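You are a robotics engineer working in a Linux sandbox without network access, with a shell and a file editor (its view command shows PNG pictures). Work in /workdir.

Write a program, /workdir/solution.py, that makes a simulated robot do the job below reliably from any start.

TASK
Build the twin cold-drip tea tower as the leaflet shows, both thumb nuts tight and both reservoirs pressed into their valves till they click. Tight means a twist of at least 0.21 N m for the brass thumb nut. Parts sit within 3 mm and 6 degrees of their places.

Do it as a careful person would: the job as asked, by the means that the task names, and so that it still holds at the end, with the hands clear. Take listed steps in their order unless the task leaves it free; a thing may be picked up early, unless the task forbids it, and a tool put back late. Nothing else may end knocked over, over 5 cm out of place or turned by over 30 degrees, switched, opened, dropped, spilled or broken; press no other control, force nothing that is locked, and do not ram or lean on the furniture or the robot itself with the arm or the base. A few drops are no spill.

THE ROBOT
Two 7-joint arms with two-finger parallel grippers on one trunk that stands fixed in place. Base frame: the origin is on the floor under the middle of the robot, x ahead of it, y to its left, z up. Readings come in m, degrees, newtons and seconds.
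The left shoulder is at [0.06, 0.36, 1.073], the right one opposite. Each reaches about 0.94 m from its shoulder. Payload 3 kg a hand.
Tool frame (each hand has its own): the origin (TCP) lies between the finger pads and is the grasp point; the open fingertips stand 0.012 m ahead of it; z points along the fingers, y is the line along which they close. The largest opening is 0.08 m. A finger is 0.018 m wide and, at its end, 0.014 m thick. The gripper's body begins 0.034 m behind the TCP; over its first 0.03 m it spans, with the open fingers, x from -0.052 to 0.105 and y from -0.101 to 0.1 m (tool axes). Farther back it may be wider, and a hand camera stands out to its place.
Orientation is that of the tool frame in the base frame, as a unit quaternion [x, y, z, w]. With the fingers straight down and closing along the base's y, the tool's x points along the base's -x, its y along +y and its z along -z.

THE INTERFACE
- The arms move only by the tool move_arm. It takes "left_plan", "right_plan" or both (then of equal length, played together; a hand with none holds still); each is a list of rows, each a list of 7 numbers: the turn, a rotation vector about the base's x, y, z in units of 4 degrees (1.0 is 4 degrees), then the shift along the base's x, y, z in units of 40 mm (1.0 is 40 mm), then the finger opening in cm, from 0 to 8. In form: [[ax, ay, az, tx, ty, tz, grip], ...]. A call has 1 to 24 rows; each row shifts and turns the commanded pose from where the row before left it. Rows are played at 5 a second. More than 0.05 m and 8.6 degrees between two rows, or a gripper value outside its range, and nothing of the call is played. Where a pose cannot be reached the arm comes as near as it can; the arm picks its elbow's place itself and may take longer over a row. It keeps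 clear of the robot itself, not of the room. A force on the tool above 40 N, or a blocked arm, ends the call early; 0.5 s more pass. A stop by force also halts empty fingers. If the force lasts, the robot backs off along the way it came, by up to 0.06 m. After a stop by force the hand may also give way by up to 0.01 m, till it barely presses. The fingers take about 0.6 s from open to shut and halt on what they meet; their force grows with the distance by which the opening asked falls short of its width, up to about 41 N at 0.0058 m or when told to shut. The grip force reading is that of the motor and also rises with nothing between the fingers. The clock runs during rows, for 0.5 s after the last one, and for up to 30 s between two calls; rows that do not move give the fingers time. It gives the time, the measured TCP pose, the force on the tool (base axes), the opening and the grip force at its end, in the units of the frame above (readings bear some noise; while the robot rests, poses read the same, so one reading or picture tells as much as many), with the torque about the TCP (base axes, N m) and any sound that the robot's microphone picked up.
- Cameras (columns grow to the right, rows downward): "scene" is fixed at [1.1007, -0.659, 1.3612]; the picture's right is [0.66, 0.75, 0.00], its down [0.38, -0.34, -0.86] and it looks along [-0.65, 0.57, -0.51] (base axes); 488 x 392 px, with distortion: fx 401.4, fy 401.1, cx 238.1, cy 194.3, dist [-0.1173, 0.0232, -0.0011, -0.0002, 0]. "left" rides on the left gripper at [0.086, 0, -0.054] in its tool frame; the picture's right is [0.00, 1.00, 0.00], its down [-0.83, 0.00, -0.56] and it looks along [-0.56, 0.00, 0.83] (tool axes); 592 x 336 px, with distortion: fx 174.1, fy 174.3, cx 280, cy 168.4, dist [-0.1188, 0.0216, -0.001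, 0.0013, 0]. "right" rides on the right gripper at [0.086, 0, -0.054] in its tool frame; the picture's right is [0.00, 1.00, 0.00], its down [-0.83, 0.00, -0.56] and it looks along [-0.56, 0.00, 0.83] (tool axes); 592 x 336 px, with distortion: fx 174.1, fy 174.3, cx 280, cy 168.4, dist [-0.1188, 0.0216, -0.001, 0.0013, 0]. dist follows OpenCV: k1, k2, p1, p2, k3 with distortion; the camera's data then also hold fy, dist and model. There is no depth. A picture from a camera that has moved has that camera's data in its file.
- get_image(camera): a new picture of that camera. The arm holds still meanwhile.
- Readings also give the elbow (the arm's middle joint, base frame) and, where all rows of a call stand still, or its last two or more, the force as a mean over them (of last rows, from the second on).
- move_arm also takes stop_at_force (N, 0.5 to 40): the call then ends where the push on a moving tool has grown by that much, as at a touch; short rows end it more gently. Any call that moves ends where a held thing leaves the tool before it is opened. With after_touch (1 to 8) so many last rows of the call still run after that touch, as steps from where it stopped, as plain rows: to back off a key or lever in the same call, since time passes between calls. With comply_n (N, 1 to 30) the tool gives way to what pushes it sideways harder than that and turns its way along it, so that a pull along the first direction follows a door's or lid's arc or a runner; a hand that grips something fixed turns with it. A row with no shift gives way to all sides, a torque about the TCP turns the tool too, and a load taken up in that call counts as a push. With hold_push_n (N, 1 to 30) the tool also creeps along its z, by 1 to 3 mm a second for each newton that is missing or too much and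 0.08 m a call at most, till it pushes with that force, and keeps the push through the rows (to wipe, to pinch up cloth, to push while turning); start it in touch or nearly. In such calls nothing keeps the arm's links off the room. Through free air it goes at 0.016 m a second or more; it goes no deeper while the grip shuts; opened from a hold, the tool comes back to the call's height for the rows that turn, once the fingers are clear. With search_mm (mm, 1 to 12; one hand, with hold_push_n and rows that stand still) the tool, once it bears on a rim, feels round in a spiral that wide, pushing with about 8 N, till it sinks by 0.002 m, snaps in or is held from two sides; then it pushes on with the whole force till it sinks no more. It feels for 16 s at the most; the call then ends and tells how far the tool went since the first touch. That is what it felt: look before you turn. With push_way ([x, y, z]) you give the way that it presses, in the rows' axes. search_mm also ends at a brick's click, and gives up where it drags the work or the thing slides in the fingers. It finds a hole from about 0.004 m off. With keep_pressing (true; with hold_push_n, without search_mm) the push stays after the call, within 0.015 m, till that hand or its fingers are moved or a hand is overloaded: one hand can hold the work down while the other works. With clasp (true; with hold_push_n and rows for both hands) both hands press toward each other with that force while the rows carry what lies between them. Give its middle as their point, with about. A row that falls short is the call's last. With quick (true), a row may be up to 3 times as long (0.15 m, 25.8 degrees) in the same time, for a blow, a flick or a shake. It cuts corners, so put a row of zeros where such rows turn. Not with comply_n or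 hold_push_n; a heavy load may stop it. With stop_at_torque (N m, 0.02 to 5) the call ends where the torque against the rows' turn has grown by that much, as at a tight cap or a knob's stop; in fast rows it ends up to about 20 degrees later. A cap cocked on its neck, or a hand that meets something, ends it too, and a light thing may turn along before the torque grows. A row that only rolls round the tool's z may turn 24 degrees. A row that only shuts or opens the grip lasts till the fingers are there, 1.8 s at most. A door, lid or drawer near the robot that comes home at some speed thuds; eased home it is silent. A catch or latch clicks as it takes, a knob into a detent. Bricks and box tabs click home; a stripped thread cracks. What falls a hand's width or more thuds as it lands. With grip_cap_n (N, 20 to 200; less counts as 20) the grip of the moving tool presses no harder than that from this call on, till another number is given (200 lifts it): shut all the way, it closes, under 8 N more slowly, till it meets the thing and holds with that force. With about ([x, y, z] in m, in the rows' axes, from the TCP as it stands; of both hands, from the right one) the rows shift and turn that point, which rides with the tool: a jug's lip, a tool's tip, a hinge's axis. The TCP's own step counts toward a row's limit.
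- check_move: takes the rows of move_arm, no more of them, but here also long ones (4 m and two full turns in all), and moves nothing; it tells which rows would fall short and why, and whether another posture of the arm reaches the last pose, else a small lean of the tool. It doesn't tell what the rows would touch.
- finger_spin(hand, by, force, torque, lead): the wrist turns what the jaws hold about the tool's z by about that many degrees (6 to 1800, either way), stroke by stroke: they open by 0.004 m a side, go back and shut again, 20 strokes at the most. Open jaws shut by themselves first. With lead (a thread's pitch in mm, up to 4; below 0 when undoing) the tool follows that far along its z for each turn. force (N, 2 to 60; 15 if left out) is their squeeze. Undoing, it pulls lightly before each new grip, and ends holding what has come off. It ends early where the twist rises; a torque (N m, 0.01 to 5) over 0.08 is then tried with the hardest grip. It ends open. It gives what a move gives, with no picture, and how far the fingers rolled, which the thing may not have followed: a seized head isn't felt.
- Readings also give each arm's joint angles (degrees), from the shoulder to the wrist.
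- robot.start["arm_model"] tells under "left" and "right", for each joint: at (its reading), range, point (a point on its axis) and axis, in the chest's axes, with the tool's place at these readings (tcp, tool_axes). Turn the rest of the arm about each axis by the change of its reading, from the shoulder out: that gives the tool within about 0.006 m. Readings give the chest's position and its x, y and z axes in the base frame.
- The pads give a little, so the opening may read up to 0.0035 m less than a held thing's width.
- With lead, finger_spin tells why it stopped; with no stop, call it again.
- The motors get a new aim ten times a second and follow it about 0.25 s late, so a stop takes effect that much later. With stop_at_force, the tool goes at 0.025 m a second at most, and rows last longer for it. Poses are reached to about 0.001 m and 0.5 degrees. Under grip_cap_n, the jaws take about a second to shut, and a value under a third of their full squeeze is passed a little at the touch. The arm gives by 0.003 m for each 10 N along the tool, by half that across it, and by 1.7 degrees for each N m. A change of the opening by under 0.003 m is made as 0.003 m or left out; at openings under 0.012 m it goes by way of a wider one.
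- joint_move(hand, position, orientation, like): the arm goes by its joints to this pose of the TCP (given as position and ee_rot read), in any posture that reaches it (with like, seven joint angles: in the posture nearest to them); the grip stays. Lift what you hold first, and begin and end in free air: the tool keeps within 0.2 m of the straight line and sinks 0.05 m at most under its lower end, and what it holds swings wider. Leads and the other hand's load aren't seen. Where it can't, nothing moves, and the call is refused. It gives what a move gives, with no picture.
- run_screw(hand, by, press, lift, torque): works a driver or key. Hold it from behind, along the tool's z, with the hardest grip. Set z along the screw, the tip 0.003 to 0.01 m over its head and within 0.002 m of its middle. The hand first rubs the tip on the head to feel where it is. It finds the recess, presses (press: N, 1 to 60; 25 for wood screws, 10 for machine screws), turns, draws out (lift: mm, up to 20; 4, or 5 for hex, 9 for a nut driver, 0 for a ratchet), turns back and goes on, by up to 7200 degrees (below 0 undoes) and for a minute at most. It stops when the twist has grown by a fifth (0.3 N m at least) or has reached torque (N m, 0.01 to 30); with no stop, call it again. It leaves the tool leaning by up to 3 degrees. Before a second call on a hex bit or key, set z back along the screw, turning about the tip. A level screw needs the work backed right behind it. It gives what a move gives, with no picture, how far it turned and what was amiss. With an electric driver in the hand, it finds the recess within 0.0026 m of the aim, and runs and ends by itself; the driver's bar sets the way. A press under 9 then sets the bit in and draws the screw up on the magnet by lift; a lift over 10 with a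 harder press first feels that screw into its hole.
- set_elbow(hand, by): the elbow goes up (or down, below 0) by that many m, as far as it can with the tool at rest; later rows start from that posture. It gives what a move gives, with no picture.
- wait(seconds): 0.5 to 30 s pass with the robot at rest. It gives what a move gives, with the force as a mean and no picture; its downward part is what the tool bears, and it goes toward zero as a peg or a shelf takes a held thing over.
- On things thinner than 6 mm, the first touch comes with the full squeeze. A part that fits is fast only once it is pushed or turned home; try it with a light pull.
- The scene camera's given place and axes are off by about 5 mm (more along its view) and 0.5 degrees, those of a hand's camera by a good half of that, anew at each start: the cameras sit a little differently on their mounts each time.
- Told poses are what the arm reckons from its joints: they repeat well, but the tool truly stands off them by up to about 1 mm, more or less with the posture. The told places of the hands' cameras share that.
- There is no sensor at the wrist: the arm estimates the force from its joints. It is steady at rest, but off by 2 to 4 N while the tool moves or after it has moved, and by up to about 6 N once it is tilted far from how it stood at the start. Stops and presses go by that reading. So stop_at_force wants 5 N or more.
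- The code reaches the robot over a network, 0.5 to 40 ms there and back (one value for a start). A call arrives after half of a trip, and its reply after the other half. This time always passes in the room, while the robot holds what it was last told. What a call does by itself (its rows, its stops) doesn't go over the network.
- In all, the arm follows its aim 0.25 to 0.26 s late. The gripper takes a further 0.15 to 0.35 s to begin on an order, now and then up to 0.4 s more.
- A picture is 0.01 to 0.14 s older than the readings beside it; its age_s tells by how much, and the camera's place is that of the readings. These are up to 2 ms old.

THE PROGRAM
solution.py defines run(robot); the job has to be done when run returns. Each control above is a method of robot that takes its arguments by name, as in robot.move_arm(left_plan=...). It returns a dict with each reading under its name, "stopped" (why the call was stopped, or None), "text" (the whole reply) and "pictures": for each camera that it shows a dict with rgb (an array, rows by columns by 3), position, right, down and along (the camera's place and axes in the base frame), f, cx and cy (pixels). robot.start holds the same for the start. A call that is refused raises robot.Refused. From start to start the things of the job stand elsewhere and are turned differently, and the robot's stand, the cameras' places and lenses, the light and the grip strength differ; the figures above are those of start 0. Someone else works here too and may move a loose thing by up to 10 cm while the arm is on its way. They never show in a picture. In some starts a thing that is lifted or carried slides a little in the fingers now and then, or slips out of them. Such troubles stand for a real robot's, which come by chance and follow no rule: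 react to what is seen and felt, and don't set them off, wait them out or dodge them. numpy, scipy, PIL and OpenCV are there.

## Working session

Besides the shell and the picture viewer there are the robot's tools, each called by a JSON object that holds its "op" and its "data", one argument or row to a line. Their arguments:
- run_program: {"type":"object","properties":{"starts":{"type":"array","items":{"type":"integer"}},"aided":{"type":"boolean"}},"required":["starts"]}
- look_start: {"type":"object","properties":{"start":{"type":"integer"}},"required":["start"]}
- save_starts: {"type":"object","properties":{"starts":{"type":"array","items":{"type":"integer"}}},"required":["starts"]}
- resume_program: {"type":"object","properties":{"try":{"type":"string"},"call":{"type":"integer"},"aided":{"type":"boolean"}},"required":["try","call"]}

Start 0 reads:
t: 0.0
left_position: [0.5846, 0.1714, 1.0611]
left_ee_rot: [0.001, 1.0, 0.001, 0.001]
left_wrist_force: [0.0, 0.0, 0.0]
left_moment: [0.0, 0.0, 0.0]
left_grip_width: 0.0799
left_grasp_force: 0.0
left_joint angles: [13.0, 2.2, 6.9, 117.4, -0.4, 60.4, 20.0]
left_elbow: [0.1489, 0.3289, 1.386]
right_position: [0.4741, -0.279, 1.0549]
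right_ee_rot: [0.0, 1.0, 0.0, 0.0]
right_wrist_force: [0.0, 0.0, 0.0]
right_moment: [0.0, 0.0, 0.0]
right_grip_width: 0.0799
right_grasp_force: 0.0
right_joint angles: [5.5, -20.8, 5.3, 143.1, 2.2, 57.6, 9.3]
right_elbow: [0.024, -0.3561, 1.398]
chest position: [-0.0, -0.0001, 1.0729]
chest axes: [[1.0, -0.0002, 0.0], [0.0002, 1.0, 0.0], [0.0, 0.0, 1.0]]
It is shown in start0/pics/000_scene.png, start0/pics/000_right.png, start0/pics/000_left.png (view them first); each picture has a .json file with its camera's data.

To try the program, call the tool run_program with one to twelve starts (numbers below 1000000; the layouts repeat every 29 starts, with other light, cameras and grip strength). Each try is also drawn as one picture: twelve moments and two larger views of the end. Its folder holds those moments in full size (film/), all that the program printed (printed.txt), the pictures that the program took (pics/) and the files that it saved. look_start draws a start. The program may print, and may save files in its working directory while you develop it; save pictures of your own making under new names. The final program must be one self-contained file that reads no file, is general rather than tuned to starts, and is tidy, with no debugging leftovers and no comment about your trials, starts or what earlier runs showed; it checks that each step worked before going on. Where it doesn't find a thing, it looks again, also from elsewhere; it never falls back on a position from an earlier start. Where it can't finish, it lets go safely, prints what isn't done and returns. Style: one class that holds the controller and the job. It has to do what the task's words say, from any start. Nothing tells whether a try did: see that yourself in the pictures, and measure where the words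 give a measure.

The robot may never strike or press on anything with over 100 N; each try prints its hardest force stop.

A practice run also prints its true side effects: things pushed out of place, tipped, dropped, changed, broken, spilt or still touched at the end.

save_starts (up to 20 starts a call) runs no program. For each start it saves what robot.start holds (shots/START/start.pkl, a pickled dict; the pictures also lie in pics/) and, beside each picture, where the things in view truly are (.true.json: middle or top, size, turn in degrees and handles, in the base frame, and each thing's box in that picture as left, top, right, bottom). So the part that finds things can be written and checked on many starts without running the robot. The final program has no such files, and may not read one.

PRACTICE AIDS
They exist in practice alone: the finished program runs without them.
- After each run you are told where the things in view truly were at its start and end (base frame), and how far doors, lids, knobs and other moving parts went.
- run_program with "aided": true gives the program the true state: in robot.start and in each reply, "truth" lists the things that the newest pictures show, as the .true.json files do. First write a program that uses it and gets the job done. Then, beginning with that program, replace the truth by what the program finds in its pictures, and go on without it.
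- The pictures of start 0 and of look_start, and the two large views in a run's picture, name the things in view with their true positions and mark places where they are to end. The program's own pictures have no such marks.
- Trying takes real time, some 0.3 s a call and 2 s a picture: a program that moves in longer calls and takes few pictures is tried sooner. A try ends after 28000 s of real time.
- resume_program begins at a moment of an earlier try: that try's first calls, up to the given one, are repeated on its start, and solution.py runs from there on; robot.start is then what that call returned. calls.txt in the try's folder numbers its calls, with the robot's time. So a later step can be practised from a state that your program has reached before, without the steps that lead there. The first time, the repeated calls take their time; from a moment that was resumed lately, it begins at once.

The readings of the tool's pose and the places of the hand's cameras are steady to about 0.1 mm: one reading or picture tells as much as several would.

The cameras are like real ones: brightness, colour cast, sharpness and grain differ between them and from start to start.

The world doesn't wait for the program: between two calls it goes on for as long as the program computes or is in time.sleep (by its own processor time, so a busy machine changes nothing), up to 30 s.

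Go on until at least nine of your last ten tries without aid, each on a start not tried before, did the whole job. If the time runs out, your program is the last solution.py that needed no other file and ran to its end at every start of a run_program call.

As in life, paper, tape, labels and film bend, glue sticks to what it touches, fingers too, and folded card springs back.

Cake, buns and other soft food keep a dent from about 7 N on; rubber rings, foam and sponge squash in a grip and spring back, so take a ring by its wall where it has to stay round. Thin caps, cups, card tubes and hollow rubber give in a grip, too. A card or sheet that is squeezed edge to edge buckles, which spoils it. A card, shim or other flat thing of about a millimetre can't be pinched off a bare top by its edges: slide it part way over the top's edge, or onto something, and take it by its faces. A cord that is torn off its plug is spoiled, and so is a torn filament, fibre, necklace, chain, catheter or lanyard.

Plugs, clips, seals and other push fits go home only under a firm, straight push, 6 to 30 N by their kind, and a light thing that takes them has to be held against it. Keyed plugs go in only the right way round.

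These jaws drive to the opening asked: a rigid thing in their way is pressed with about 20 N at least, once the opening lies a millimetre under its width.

```bash
cd /workdir; ls -laR . | head -50; cat start0/pics/*.json | head -200; nproc; free -g
```

```text
.:
total 16
drwxr-xr-x  4 agent agent 4096 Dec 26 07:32 .
drwxr-xr-x 22 root  root  4096 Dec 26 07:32 ..
drwxr-xr-x  2 agent agent 4096 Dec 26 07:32 pics
drwxr-xr-x  3 agent agent 4096 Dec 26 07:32 start0

./pics:
total 8
drwxr-xr-x 2 agent agent 4096 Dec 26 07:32 .
drwxr-xr-x 4 agent agent 4096 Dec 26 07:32 ..

./start0:
total 12
drwxr-xr-x 3 agent agent 4096 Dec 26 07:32 .
drwxr-xr-x 4 agent agent 4096 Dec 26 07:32 ..
drwxr-xr-x 2 agent agent 4096 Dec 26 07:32 pics

./start0/pics:
total 928
drwxr-xr-x 2 agent agent   4096 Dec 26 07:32 .
drwxr-xr-x 3 agent agent   4096 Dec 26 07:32 ..
-rw-r--r-- 1 agent agent    274 Jan  1  1970 000_left.json
-rw-r--r-- 1 agent agent 329387 Jan  1  1970 000_left.png
-rw-r--r-- 1 agent agent    273 Jan  1  1970 000_right.json
-rw-r--r-- 1 agent agent 321352 Jan  1  1970 000_right.png
-rw-r--r-- 1 agent agent    277 Jan  1  1970 000_scene.json
-rw-r--r-- 1 agent agent 273758 Jan  1  1970 000_scene.png
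{"position": [0.4989, 0.1724, 1.1151], "right": [0.0024, 1.0, 0.0009], "down": [0.8255, -0.0025, 0.5643], "along": [0.5643, -0.0005, -0.8255], "f": 174.1, "cx": 280.0, "cy": 168.4, "fy": 174.3, "dist": [-0.1188, 0.0216, -0.001, 0.0013, 0], "model": "radial", "age_s": 0.046}{"position": [0.3889, -0.2783, 1.1092], "right": [0.0002, 1.0, -0.0004], "down": [0.826, 0.0001, 0.5637], "along": [0.5637, -0.0005, -0.826], "f": 174.1, "cx": 280.0, "cy": 168.4, "fy": 174.3, "dist": [-0.1188, 0.0216, -0.001, 0.0013, 0], "model": "radial", "age_s": 0.043}{"position": [1.1007, -0.659, 1.3612], "right": [0.6587, 0.7524, 0.0], "down": [0.3846, -0.3366, -0.8595], "along": [-0.6467, 0.5662, -0.5111], "f": 401.4, "cx": 238.1, "cy": 194.3, "fy": 401.1, "dist": [-0.1173, 0.0232, -0.0011, -0.0002, 0], "model": "radial", "age_s": 0.033}2
               total        used        free      shared  buff/cache   available
Mem:               3           0           3           0           0           3
Swap:              0           0           0
```

View /workdir/start0/pics/000_scene.png

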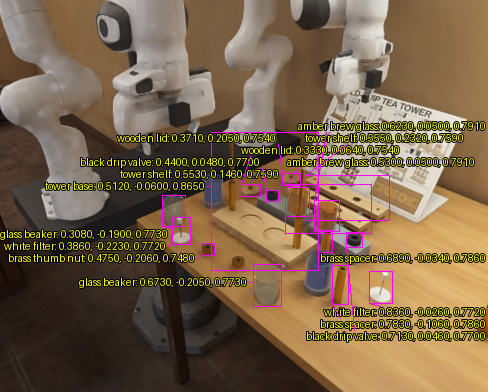

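View /workdir/start0/pics/000_right.png

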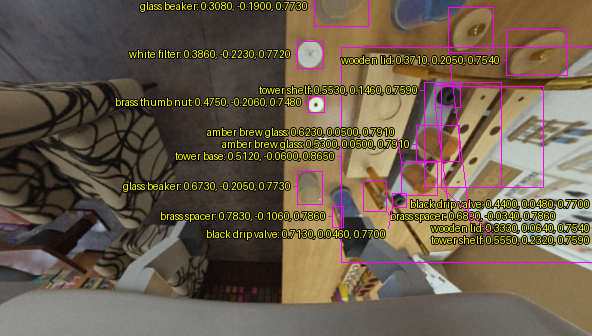

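View /workdir/start0/pics/000_left.png

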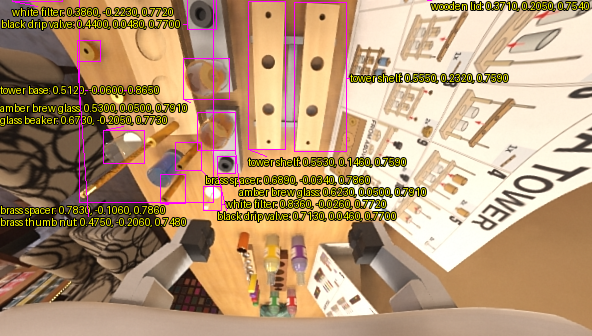

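{"op": "save_starts", "data": {
  "starts": [0,1,2,3,4,5,6,7,8,9,10,11,12,13,14,15,16,17,18,19]
}}

```text
shots/0: start.pkl, pics/000_scene.true.json, pics/000_right.true.json, pics/000_left.true.json
shots/1: start.pkl, pics/000_scene.true.json, pics/000_right.true.json, pics/000_left.true.json
shots/2: start.pkl, pics/000_scene.true.json, pics/000_right.true.json, pics/000_left.true.json
shots/3: start.pkl, pics/000_scene.true.json, pics/000_right.true.json, pics/000_left.true.json
shots/4: start.pkl, pics/000_scene.true.json, pics/000_right.true.json, pics/000_left.true.json
shots/5: start.pkl, pics/000_scene.true.json, pics/000_right.true.json, pics/000_left.true.json
shots/6: start.pkl, pics/000_scene.true.json, pics/000_right.true.json, pics/000_left.true.json
shots/7: start.pkl, pics/000_scene.true.json, pics/000_right.true.json, pics/000_left.true.json
shots/8: start.pkl, pics/000_scene.true.json, pics/000_right.true.json, pics/000_left.true.json
shots/9: start.pkl, pics/000_scene.true.json, pics/000_right.true.json, pics/000_left.true.json
shots/10: start.pkl, pics/000_scene.true.json, pics/000_right.true.json, pics/000_left.true.json
shots/11: start.pkl, pics/000_scene.true.json, pics/000_right.true.json, pics/000_left.true.json
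shots/12: start.pkl, pics/000_scene.true.json, pics/000_right.true.json, pics/000_left.true.json
shots/13: start.pkl, pics/000_scene.true.json, pics/000_right.true.json, pics/000_left.true.json
shots/14: start.pkl, pics/000_scene.true.json, pics/000_right.true.json, pics/000_left.true.json
shots/15: start.pkl, pics/000_scene.true.json, pics/000_right.true.json, pics/000_left.true.json
shots/16: start.pkl, pics/000_scene.true.json, pics/000_right.true.json, pics/000_left.true.json
shots/17: start.pkl, pics/000_scene.true.json, pics/000_right.true.json, pics/000_left.true.json
shots/18: start.pkl, pics/000_scene.true.json, pics/000_right.true.json, pics/000_left.true.json
shots/19: start.pkl, pics/000_scene.true.json, pics/000_right.true.json, pics/000_left.true.json
```

{"op": "save_starts", "data": {
  "starts": [20,21,22,23,24,25,26,27,28]
}}

```text
shots/20: start.pkl, pics/000_scene.true.json, pics/000_right.true.json, pics/000_left.true.json
shots/21: start.pkl, pics/000_scene.true.json, pics/000_right.true.json, pics/000_left.true.json
shots/22: start.pkl, pics/000_scene.true.json, pics/000_right.true.json, pics/000_left.true.json
shots/23: start.pkl, pics/000_scene.true.json, pics/000_right.true.json, pics/000_left.true.json
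shots/24: start.pkl, pics/000_scene.true.json, pics/000_right.true.json, pics/000_left.true.json
shots/25: start.pkl, pics/000_scene.true.json, pics/000_right.true.json, pics/000_left.true.json
shots/26: start.pkl, pics/000_scene.true.json, pics/000_right.true.json, pics/000_left.true.json
shots/27: start.pkl, pics/000_scene.true.json, pics/000_right.true.json, pics/000_left.true.json
shots/28: start.pkl, pics/000_scene.true.json, pics/000_right.true.json, pics/000_left.true.json
```

```bash
cd /workdir; ls -la shots/0 shots/0/pics; cat shots/0/pics/000_scene.true.json; echo; python3 -c "
import pickle
s=pickle.load(open('shots/0/start.pkl','rb'))
for k,v in s.items():
    if k=='pictures':
        for c,p in v.items():
            print(c,{a:(b if a!='rgb' else b.shape) for a,b in p.items()})
    else: print(k,':',v)
"; python3 -c "import cv2, scipy, numpy, sys; print(cv2.__version__, scipy.__version__, numpy.__version__, sys.version)"; pip list 2>/dev/null
```

```text
shots/0:
total 1744
drwxr-xr-x  3 agent agent    4096 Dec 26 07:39 .
drwxr-xr-x 31 agent agent    4096 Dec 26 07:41 ..
drwxr-xr-x  2 agent agent    4096 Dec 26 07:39 pics
-rw-r--r--  1 agent agent 1772332 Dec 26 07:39 start.pkl

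shots/0/pics:
total 892
drwxr-xr-x 2 agent agent   4096 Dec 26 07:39 .
drwxr-xr-x 3 agent agent   4096 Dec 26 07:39 ..
-rw-r--r-- 1 agent agent    274 Jan  1  1970 000_left.json
-rw-r--r-- 1 agent agent 314924 Jan  1  1970 000_left.png
-rw-r--r-- 1 agent agent   2714 Jan  1  1970 000_left.true.json
-rw-r--r-- 1 agent agent    273 Jan  1  1970 000_right.json
-rw-r--r-- 1 agent agent 303847 Jan  1  1970 000_right.png
-rw-r--r-- 1 agent agent   2746 Jan  1  1970 000_right.true.json
-rw-r--r-- 1 agent agent    277 Jan  1  1970 000_scene.json
-rw-r--r-- 1 agent agent 257120 Jan  1  1970 000_scene.png
-rw-r--r-- 1 agent agent   2788 Jan  1  1970 000_scene.true.json
{"time_s": 0.0, "things": [{"name": "tower base", "centre": [0.512, -0.06, 0.865], "size": [0.27, 0.11, 0.25], "yaw": 2.0, "tilt": 0, "foot_top_z": [0.74, 0.99], "box": [211, 132, 318, 270]}, {"name": "tower shelf", "centre": [0.553, 0.146, 0.759], "size": [0.26, 0.052, 0.015], "yaw": -1.0, "tilt": 0, "foot_top_z": [0.752, 0.767], "box": [285, 184, 371, 233]}, {"name": "glass beaker", "centre": [0.308, -0.19, 0.773], "size": [0.056, 0.056, 0.066], "yaw": 11.0, "tilt": 0, "foot_top_z": [0.74, 0.806], "box": [162, 195, 185, 226]}, {"name": "amber brew glass", "centre": [0.53, 0.05, 0.791], "size": [0.054, 0.054, 0.082], "yaw": 2.0, "tilt": 0, "foot_top_z": [0.75, 0.832], "box": [287, 187, 309, 216]}, {"name": "white filter", "centre": [0.386, -0.223, 0.772], "size": [0.045, 0.045, 0.064], "yaw": -7.0, "tilt": 0, "foot_top_z": [0.74, 0.804], "box": [172, 217, 190, 244]}, {"name": "brass spacer", "centre": [0.689, -0.034, 0.786], "size": [0.018, 0.017, 0.092], "yaw": 0.0, "tilt": 0, "foot_top_z": [0.74, 0.832], "box": [321, 230, 332, 252]}, {"name": "black drip valve", "centre": [0.44, 0.048, 0.77], "size": [0.034, 0.034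, 0.043], "yaw": 2.0, "tilt": 0, "foot_top_z": [0.749, 0.792], "box": [266, 190, 278, 201]}, {"name": "wooden lid", "centre": [0.333, 0.064, 0.754], "size": [0.058, 0.058, 0.028], "yaw": -79.0, "tilt": 0, "foot_top_z": [0.74, 0.768], "box": [241, 184, 260, 196]}, {"name": "tower shelf", "centre": [0.555, 0.232, 0.759], "size": [0.26, 0.052, 0.015], "yaw": -1.0, "tilt": 0, "foot_top_z": [0.752, 0.767], "box": [305, 175, 389, 220]}, {"name": "glass beaker", "centre": [0.673, -0.205, 0.773], "size": [0.056, 0.056, 0.066], "yaw": -126.0, "tilt": 0, "foot_top_z": [0.74, 0.806], "box": [253, 264, 281, 306]}, {"name": "amber brew glass", "centre": [0.623, 0.05, 0.791], "size": [0.054, 0.054, 0.082], "yaw": -3.0, "tilt": 0, "foot_top_z": [0.75, 0.832], "box": [314, 200, 339, 231]}, {"name": "white filter", "centre": [0.836, -0.026, 0.772], "size": [0.045, 0.045, 0.064], "yaw": 119.0, "tilt": 0, "foot_top_z": [0.74, 0.804], "box": [369, 271, 392, 303]}, {"name": "brass spacer", "centre": [0.783, -0.106, 0.786], "size": [0.018, 0.017, 0.092], "yaw": -17.0, "tilt": 0, "foot_top_z": [0.74, 0.832], "box": [332, 265, 348, 304]}, {"name": "black drip valve", "centre": [0.713, 0.046, 0.77], "size": [0.034, 0.034, 0.043], "yaw": -3.0, "tilt": 0, "foot_top_z": [0.749, 0.792], "box": [346, 232, 362, 247]}, {"name": "wooden lid", "centre": [0.371, 0.205, 0.754], "size": [0.058, 0.058, 0.028], "yaw": -9.0, "tilt": 0, "foot_top_z": [0.74, 0.768], "box": [282, 173, 300, 185]}, {"name": "brass thumb nut", "centre": [0.475, -0.206, 0.748], "size": [0.03, 0.029, 0.017], "yaw": 32.0, "tilt": 0, "foot_top_z": [0.74, 0.757], "box": [201, 243, 214, 255]}]}
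stopped : None
text : t: 0.0
left_position: [0.5846, 0.1714, 1.0611]
left_ee_rot: [0.001, 1.0, 0.001, 0.001]
left_wrist_force: [0.0, 0.0, 0.0]
left_moment: [0.0, 0.0, 0.0]
left_grip_width: 0.0799
left_grasp_force: 0.0
left_joint angles: [13.0, 2.2, 6.9, 117.4, -0.4, 60.4, 20.0]
left_elbow: [0.1489, 0.3289, 1.386]
right_position: [0.4741, -0.279, 1.0549]
right_ee_rot: [0.0, 1.0, 0.0, 0.0]
right_wrist_force: [0.0, 0.0, 0.0]
right_moment: [0.0, 0.0, 0.0]
right_grip_width: 0.0799
right_grasp_force: 0.0
right_joint angles: [5.5, -20.8, 5.3, 143.1, 2.2, 57.6, 9.3]
right_elbow: [0.024, -0.3561, 1.398]
chest position: [-0.0, -0.0001, 1.0729]
chest axes: [[1.0, -0.0002, 0.0], [0.0002, 1.0, 0.0], [0.0, 0.0, 1.0]]
t : 0.0
left_position : [0.5846, 0.1714, 1.0611]
left_ee_rot : [0.001, 1.0, 0.001, 0.001]
left_wrist_force : [0.0, 0.0, 0.0]
left_moment : [0.0, 0.0, 0.0]
left_grip_width : 0.0799
left_grasp_force : 0.0
left_joint angles : [13.0, 2.2, 6.9, 117.4, -0.4, 60.4, 20.0]
left_elbow : [0.1489, 0.3289, 1.386]
right_position : [0.4741, -0.279, 1.0549]
right_ee_rot : [0.0, 1.0, 0.0, 0.0]
right_wrist_force : [0.0, 0.0, 0.0]
right_moment : [0.0, 0.0, 0.0]
right_grip_width : 0.0799
right_grasp_force : 0.0
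right_joint angles : [5.5, -20.8, 5.3, 143.1, 2.2, 57.6, 9.3]
right_elbow : [0.024, -0.3561, 1.398]
chest position : [-0.0, -0.0001, 1.0729]
chest axes : [[1.0, -0.0002, 0.0], [0.0002, 1.0, 0.0], [0.0, 0.0, 1.0]]
scene {'position': array([ 1.1007, -0.659 ,  1.3612]), 'right': array([0.6587, 0.7524, 0.    ]), 'down': array([ 0.3846, -0.3366, -0.8595]), 'along': array([-0.6467,  0.5662, -0.5111]), 'f': 401.4, 'cx': 238.1, 'cy': 194.3, 'fy': 401.1, 'dist': array([-0.1173,  0.0232, -0.0011, -0.0002,  0.    ]), 'model': 'radial', 'age_s': 0.033, 'rgb': (392, 488, 3)}
right {'position': array([ 0.3889, -0.2783,  1.1092]), 'right': array([ 2.e-04,  1.e+00, -4.e-04]), 'down': array([8.260e-01, 1.000e-04, 5.637e-01]), 'along': array([ 5.637e-01, -5.000e-04, -8.260e-01]), 'f': 174.1, 'cx': 280.0, 'cy': 168.4, 'fy': 174.3, 'dist': array([-0.1188,  0.0216, -0.001 ,  0.0013,  0.    ]), 'model': 'radial', 'age_s': 0.043, 'rgb': (336, 592, 3)}
left {'position': array([0.4989, 0.1724, 1.1151]), 'right': array([2.4e-03, 1.0e+00, 9.0e-04]), 'down': array([ 0.8255, -0.0025,  0.5643]), 'along': array([ 5.643e-01, -5.000e-04, -8.255e-01]), 'f': 174.1, 'cx': 280.0, 'cy': 168.4, 'fy': 174.3, 'dist': array([-0.1188,  0.0216, -0.001 ,  0.0013,  0.    ]), 'model': 'radial', 'age_s': 0.046, 'rgb': (336, 592, 3)}
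arm_model : {'left': {'at': [13.01, 2.18, 6.86, 117.38, -0.39, 60.41, 19.97], 'range': [[-164.0, 164.0], [-99.0, 99.0], [-164.0, 164.0], [6.0, 174.0], [-164.0, 164.0], [-33.0, 179.0], [-209.0, 119.0]], 'point': [[0.06, 0.36, 0.0], [0.06, 0.36, 0.0], [0.0717, 0.3573, 0.3158], [0.1493, 0.3293, 0.3127], [0.5015, 0.2015, 0.195], [0.5015, 0.2015, 0.195], [0.5843, 0.1714, 0.0881]], 'axis': [[0.0, 0.0, -1.0], [0.2251, 0.9743, 0.0], [-0.0371, 0.0086, -0.9993], [0.3397, 0.9405, -0.0045], [-0.8174, 0.2976, 0.4932], [0.3428, 0.9394, 0.0013], [-0.0011, -0.001, 1.0]], 'slides': [False, False, False, False, False, False, False], 'tcp': [0.5844, 0.1715, -0.0119], 'tool_axes': [[-1.0, 0.0014, -0.0011], [0.0014, 1.0, 0.001], [0.0011, 0.001, -1.0]]}, 'right': {'at': [5.48, -20.76, 5.34, 143.06, 2.21, 57.63, 9.27], 'range': [[-164.0, 164.0], [-99.0, 99.0], [-164.0, 164.0], [6.0, 174.0], [-164.0, 164.0], [-33.0, 179.0], [-209.0, 119.0]], 'point': [[0.06, -0.36, 0.0], [0.06, -0.36, 0.0], [-0.0515, -0.3707, 0.2955], [0.0242, -0.3557, 0.3246], [0.3874, -0.2931, 0.1887], [0.3874, -0.2931, 0.1887], [0.4742, -0.2789, 0.0817]], 'axis': [[0.0, 0.0, 1.0], [-0.0955, 0.9954, 0.0], [-0.3528, -0.0339, 0.9351], [-0.1818, 0.9828, -0.033], [0.8336, 0.1362, -0.5352], [-0.1615, 0.9869, -0.0005], [0.0002, -0.0004, -1.0]], 'slides': [False, False, False, False, False, False, False], 'tcp': [0.4742, -0.279, -0.0183], 'tool_axes': [[-1.0, -0.0005, -0.0002], [-0.0005, 1.0, -0.0004], [0.0002, -0.0004, -1.0]]}}
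4.12.0 1.16.1 2.3.5 3.13.15 (main, Aug  5 2026, 12:25:43) [GCC 15.3.0]
```

```bash
cd /workdir; mkdir -p v; python3 -c "
import cv2
for c in ['scene','left','right']:
    im=cv2.imread(f'shots/0/pics/000_{c}.png')
    cv2.imwrite(f'v/{c}.png',cv2.resize(im,None,fx=3,fy=3,interpolation=cv2.INTER_CUBIC))
"; python3 - <<'E'
import json
for c in ['left','right']:
    for t in json.load(open(f'/workdir/shots/0/pics/000_{c}.true.json'))['things']: print(c,t)
E
```

```text
left {'name': 'tower base', 'centre': [0.512, -0.06, 0.865], 'size': [0.27, 0.11, 0.25], 'yaw': 2.0, 'tilt': 0, 'foot_top_z': [0.74, 0.99], 'box': [79, -22, 213, 202]}
left {'name': 'tower shelf', 'centre': [0.553, 0.146, 0.759], 'size': [0.26, 0.052, 0.015], 'yaw': -1.0, 'tilt': 0, 'foot_top_z': [0.752, 0.767], 'box': [248, 1, 285, 149]}
left {'name': 'glass beaker', 'centre': [0.308, -0.19, 0.773], 'size': [0.056, 0.056, 0.066], 'yaw': 11.0, 'tilt': 0, 'foot_top_z': [0.74, 0.806]}
left {'name': 'amber brew glass', 'centre': [0.53, 0.05, 0.791], 'size': [0.054, 0.054, 0.082], 'yaw': 2.0, 'tilt': 0, 'foot_top_z': [0.75, 0.832], 'box': [183, 58, 229, 99]}
left {'name': 'white filter', 'centre': [0.386, -0.223, 0.772], 'size': [0.045, 0.045, 0.064], 'yaw': -7.0, 'tilt': 0, 'foot_top_z': [0.74, 0.804], 'box': [12, -33, 62, 1]}
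left {'name': 'brass spacer', 'centre': [0.689, -0.034, 0.786], 'size': [0.018, 0.017, 0.092], 'yaw': 0.0, 'tilt': 0, 'foot_top_z': [0.74, 0.832], 'box': [175, 142, 201, 170]}
left {'name': 'black drip valve', 'centre': [0.44, 0.048, 0.77], 'size': [0.034, 0.034, 0.043], 'yaw': 2.0, 'tilt': 0, 'foot_top_z': [0.749, 0.792], 'box': [187, -1, 216, 29]}
left {'name': 'wooden lid', 'centre': [0.333, 0.064, 0.754], 'size': [0.058, 0.058, 0.028], 'yaw': -79.0, 'tilt': 0, 'foot_top_z': [0.74, 0.768]}
left {'name': 'tower shelf', 'centre': [0.555, 0.232, 0.759], 'size': [0.26, 0.052, 0.015], 'yaw': -1.0, 'tilt': 0, 'foot_top_z': [0.752, 0.767], 'box': [294, 2, 346, 151]}
left {'name': 'glass beaker', 'centre': [0.673, -0.205, 0.773], 'size': [0.056, 0.056, 0.066], 'yaw': -126.0, 'tilt': 0, 'foot_top_z': [0.74, 0.806], 'box': [103, 130, 144, 163]}
left {'name': 'amber brew glass', 'centre': [0.623, 0.05, 0.791], 'size': [0.054, 0.054, 0.082], 'yaw': -3.0, 'tilt': 0, 'foot_top_z': [0.75, 0.832], 'box': [197, 112, 235, 150]}
left {'name': 'white filter', 'centre': [0.836, -0.026, 0.772], 'size': [0.045, 0.045, 0.064], 'yaw': 119.0, 'tilt': 0, 'foot_top_z': [0.74, 0.804], 'box': [203, 186, 221, 210]}
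left {'name': 'brass spacer', 'centre': [0.783, -0.106, 0.786], 'size': [0.018, 0.017, 0.092], 'yaw': -17.0, 'tilt': 0, 'foot_top_z': [0.74, 0.832], 'box': [160, 174, 185, 203]}
left {'name': 'black drip valve', 'centre': [0.713, 0.046, 0.77], 'size': [0.034, 0.034, 0.043], 'yaw': -3.0, 'tilt': 0, 'foot_top_z': [0.749, 0.792], 'box': [217, 156, 235, 173]}
left {'name': 'wooden lid', 'centre': [0.371, 0.205, 0.754], 'size': [0.058, 0.058, 0.028], 'yaw': -9.0, 'tilt': 0, 'foot_top_z': [0.74, 0.768], 'box': [290, -24, 321, -12]}
left {'name': 'brass thumb nut', 'centre': [0.475, -0.206, 0.748], 'size': [0.03, 0.029, 0.017], 'yaw': 32.0, 'tilt': 0, 'foot_top_z': [0.74, 0.757], 'box': [77, 40, 100, 61]}
right {'name': 'tower base', 'centre': [0.512, -0.06, 0.865], 'size': [0.27, 0.11, 0.25], 'yaw': 2.0, 'tilt': 0, 'foot_top_z': [0.74, 0.99], 'box': [341, 47, 621, 262]}
right {'name': 'tower shelf', 'centre': [0.553, 0.146, 0.759], 'size': [0.26, 0.052, 0.015], 'yaw': -1.0, 'tilt': 0, 'foot_top_z': [0.752, 0.767], 'box': [424, 82, 501, 187]}
right {'name': 'glass beaker', 'centre': [0.308, -0.19, 0.773], 'size': [0.056, 0.056, 0.066], 'yaw': 11.0, 'tilt': 0, 'foot_top_z': [0.74, 0.806], 'box': [314, -24, 368, 26]}
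right {'name': 'amber brew glass', 'centre': [0.53, 0.05, 0.791], 'size': [0.054, 0.054, 0.082], 'yaw': 2.0, 'tilt': 0, 'foot_top_z': [0.75, 0.832], 'box': [416, 125, 459, 161]}
right {'name': 'white filter', 'centre': [0.386, -0.223, 0.772], 'size': [0.045, 0.045, 0.064], 'yaw': -7.0, 'tilt': 0, 'foot_top_z': [0.74, 0.804], 'box': [297, 41, 323, 68]}
right {'name': 'brass spacer', 'centre': [0.689, -0.034, 0.786], 'size': [0.018, 0.017, 0.092], 'yaw': 0.0, 'tilt': 0, 'foot_top_z': [0.74, 0.832], 'box': [363, 181, 386, 211]}
right {'name': 'black drip valve', 'centre': [0.44, 0.048, 0.77], 'size': [0.034, 0.034, 0.043], 'yaw': 2.0, 'tilt': 0, 'foot_top_z': [0.749, 0.792], 'box': [435, 85, 460, 107]}
right {'name': 'wooden lid', 'centre': [0.333, 0.064, 0.754], 'size': [0.058, 0.058, 0.028], 'yaw': -79.0, 'tilt': 0, 'foot_top_z': [0.74, 0.768], 'box': [448, 7, 493, 52]}
right {'name': 'tower shelf', 'centre': [0.555, 0.232, 0.759], 'size': [0.26, 0.052, 0.015], 'yaw': -1.0, 'tilt': 0, 'foot_top_z': [0.752, 0.767], 'box': [441, 86, 543, 187]}
right {'name': 'glass beaker', 'centre': [0.673, -0.205, 0.773], 'size': [0.056, 0.056, 0.066], 'yaw': -126.0, 'tilt': 0, 'foot_top_z': [0.74, 0.806], 'box': [297, 171, 322, 204]}
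right {'name': 'amber brew glass', 'centre': [0.623, 0.05, 0.791], 'size': [0.054, 0.054, 0.082], 'yaw': -3.0, 'tilt': 0, 'foot_top_z': [0.75, 0.832], 'box': [401, 162, 437, 195]}
right {'name': 'white filter', 'centre': [0.836, -0.026, 0.772], 'size': [0.045, 0.045, 0.064], 'yaw': 119.0, 'tilt': 0, 'foot_top_z': [0.74, 0.804]}
right {'name': 'brass spacer', 'centre': [0.783, -0.106, 0.786], 'size': [0.018, 0.017, 0.092], 'yaw': -17.0, 'tilt': 0, 'foot_top_z': [0.74, 0.832], 'box': [332, 206, 343, 227]}
right {'name': 'black drip valve', 'centre': [0.713, 0.046, 0.77], 'size': [0.034, 0.034, 0.043], 'yaw': -3.0, 'tilt': 0, 'foot_top_z': [0.749, 0.792], 'box': [392, 193, 406, 207]}
right {'name': 'wooden lid', 'centre': [0.371, 0.205, 0.754], 'size': [0.058, 0.058, 0.028], 'yaw': -9.0, 'tilt': 0, 'foot_top_z': [0.74, 0.768], 'box': [506, 29, 567, 75]}
right {'name': 'brass thumb nut', 'centre': [0.475, -0.206, 0.748], 'size': [0.03, 0.029, 0.017], 'yaw': 32.0, 'tilt': 0, 'foot_top_z': [0.74, 0.757], 'box': [308, 96, 324, 112]}
```

View /workdir/v/scene.png

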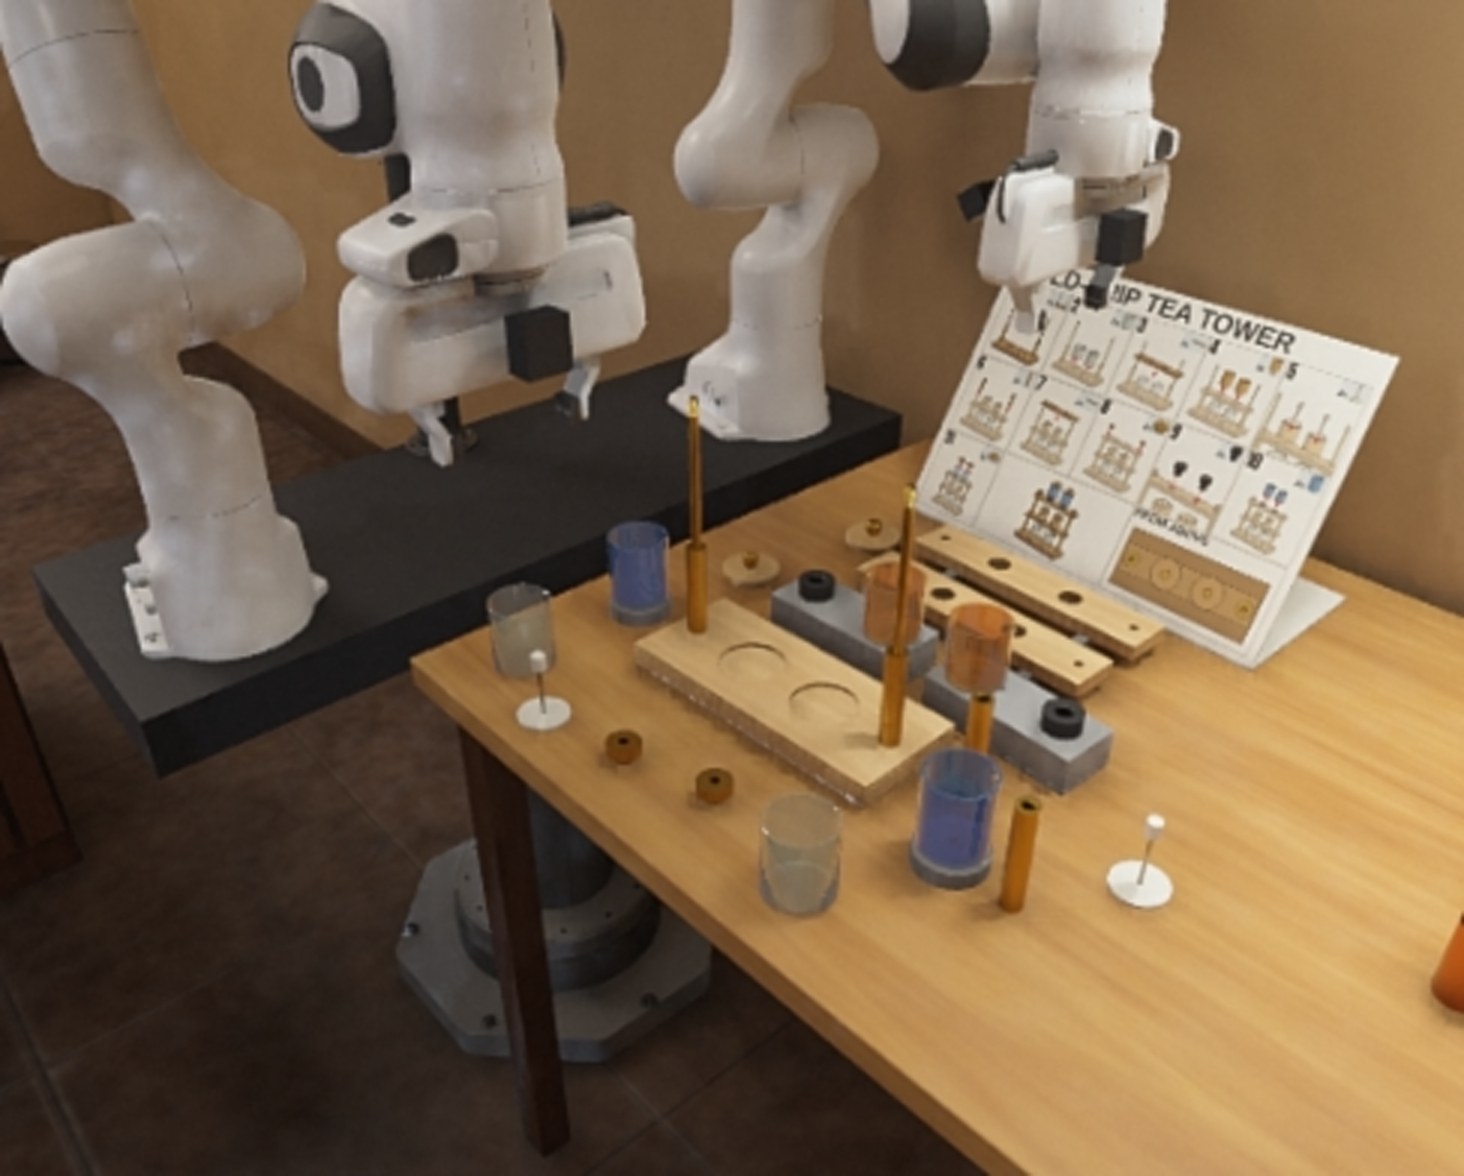

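View /workdir/v/left.png

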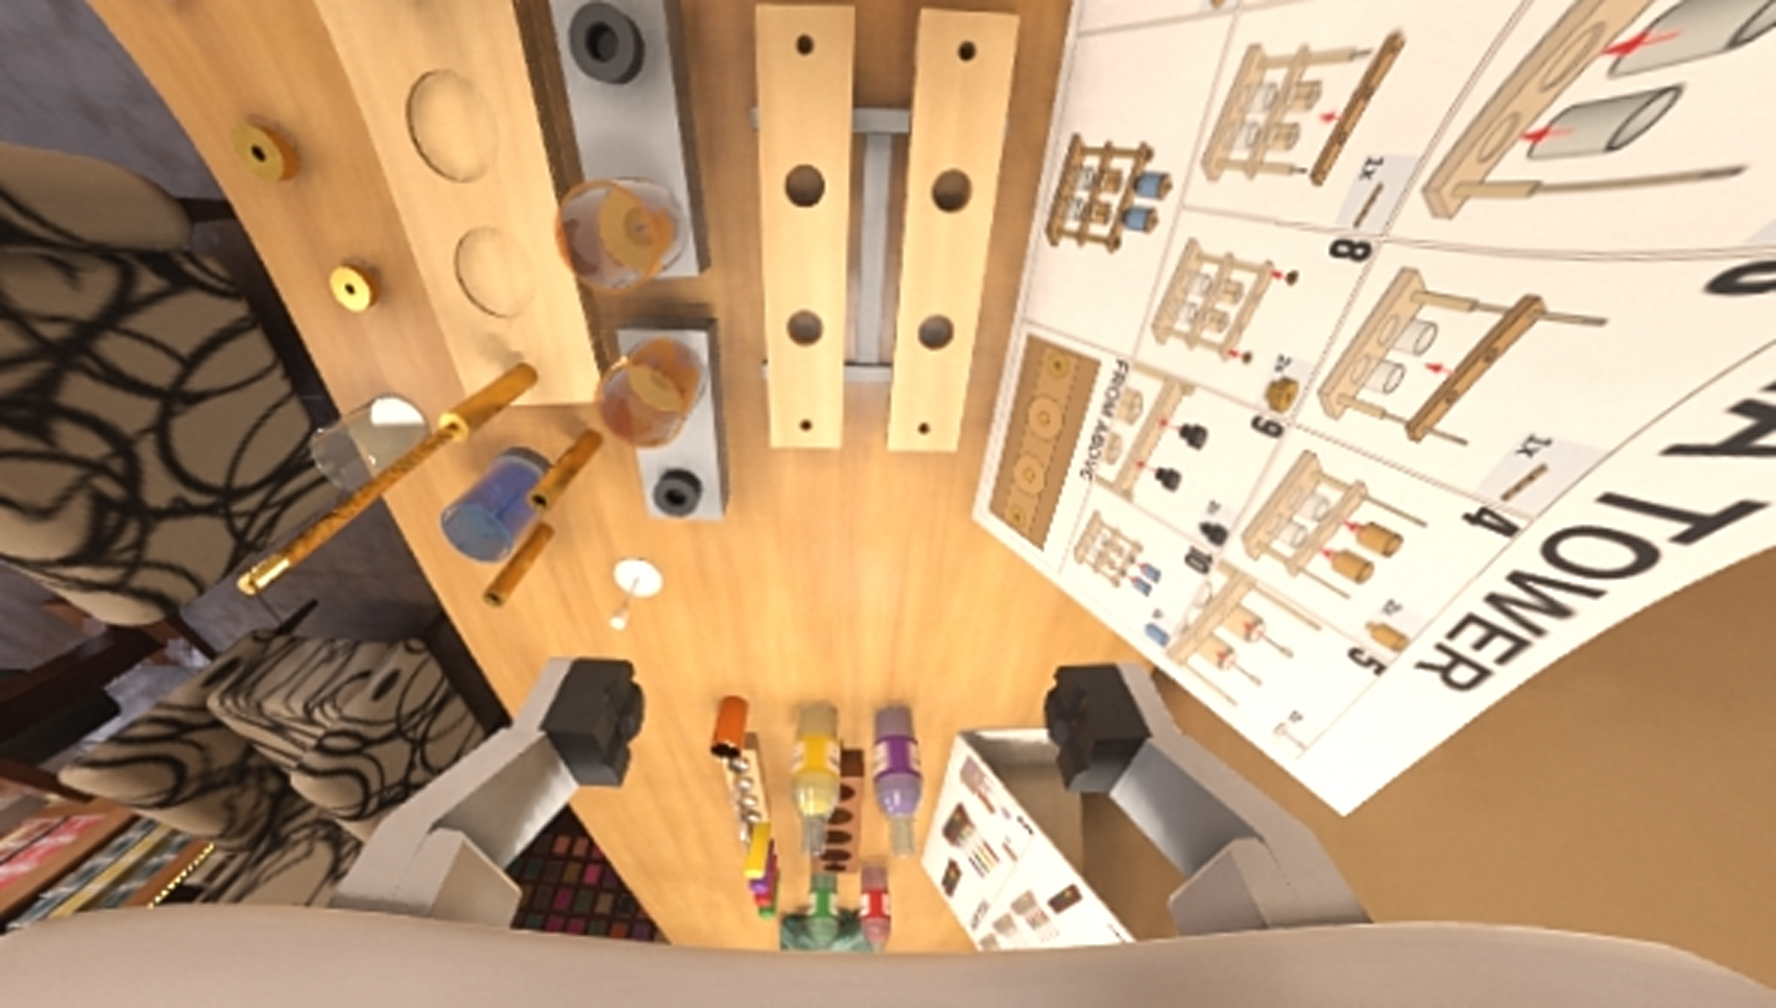

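View /workdir/v/right.png

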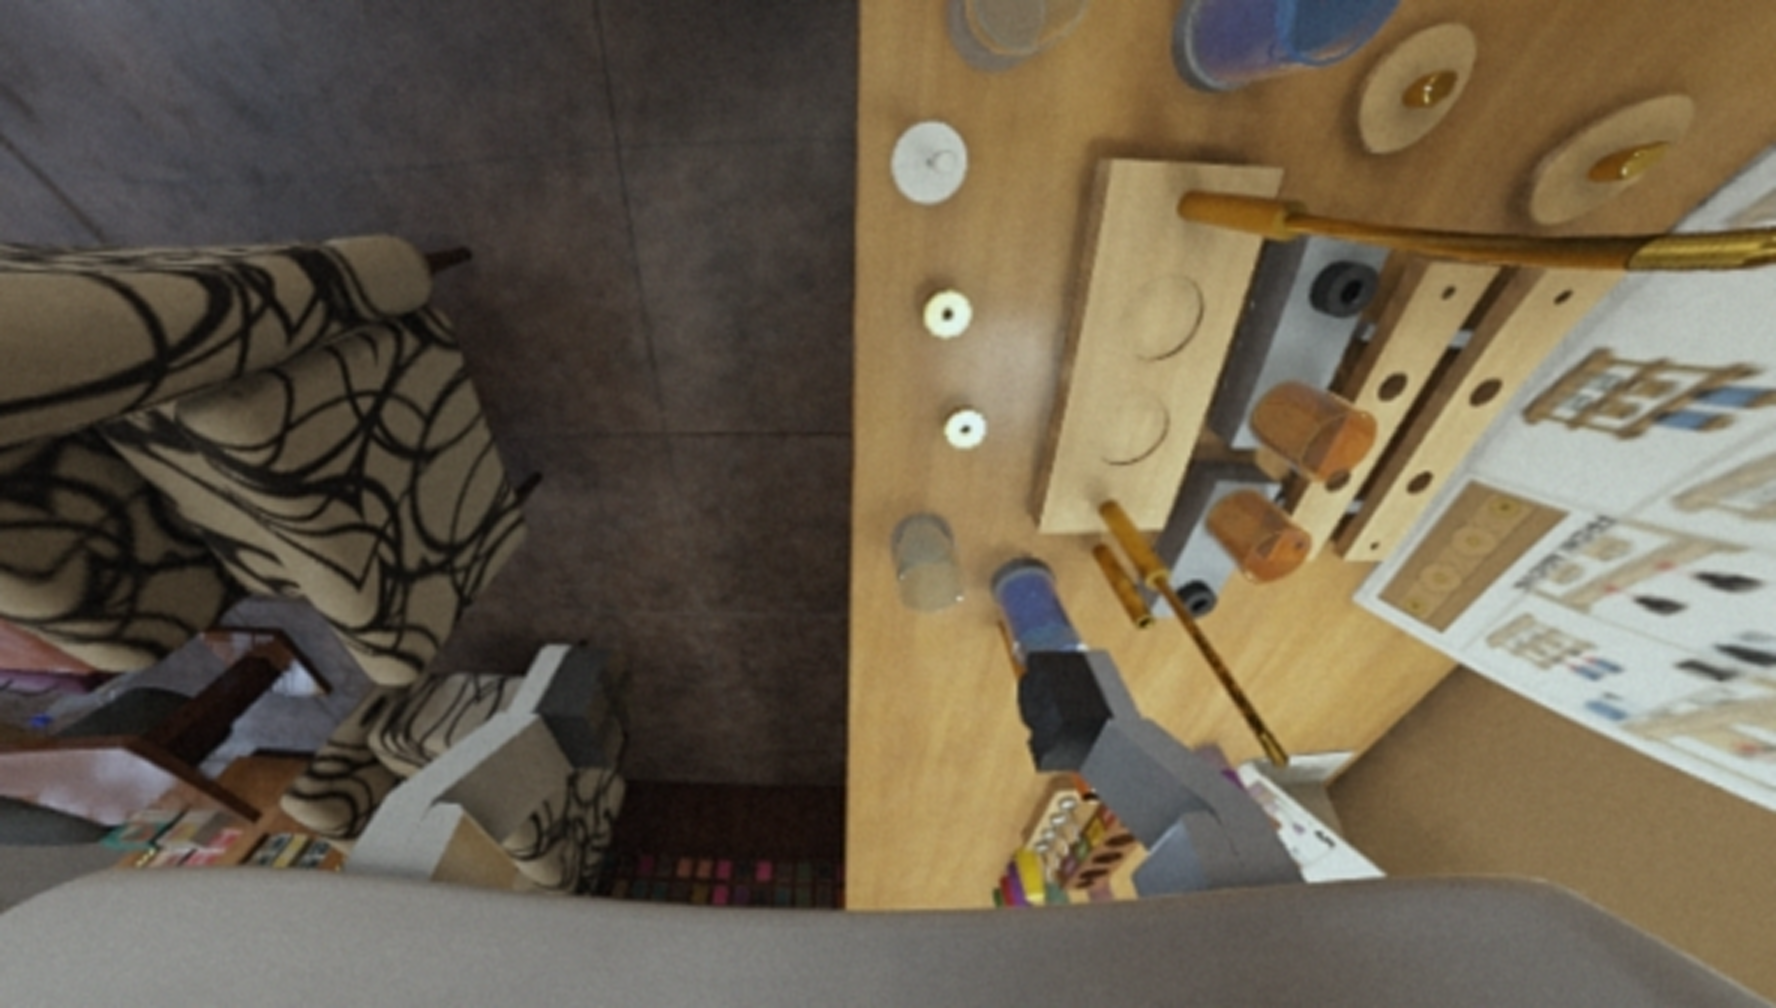

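```bash
cd /workdir; python3 - <<'E'
import cv2, numpy as np
for k,rng in enumerate([range(0,12),range(12,24),range(24,29)]):
    ims=[]
    for s in rng:
        im=cv2.imread(f'shots/{s}/pics/000_scene.png')
        im=cv2.resize(im,(488,392))
        cv2.putText(im,str(s),(5,25),0,0.9,(0,255,255),2)
        ims.append(im)
    while len(ims)%4: ims.append(np.zeros_like(ims[0]))
    cv2.imwrite(f'v/m{k}.png',np.vstack([np.hstack(ims[i:i+4]) for i in range(0,len(ims),4)]))
E
```

```text
(no output)
```

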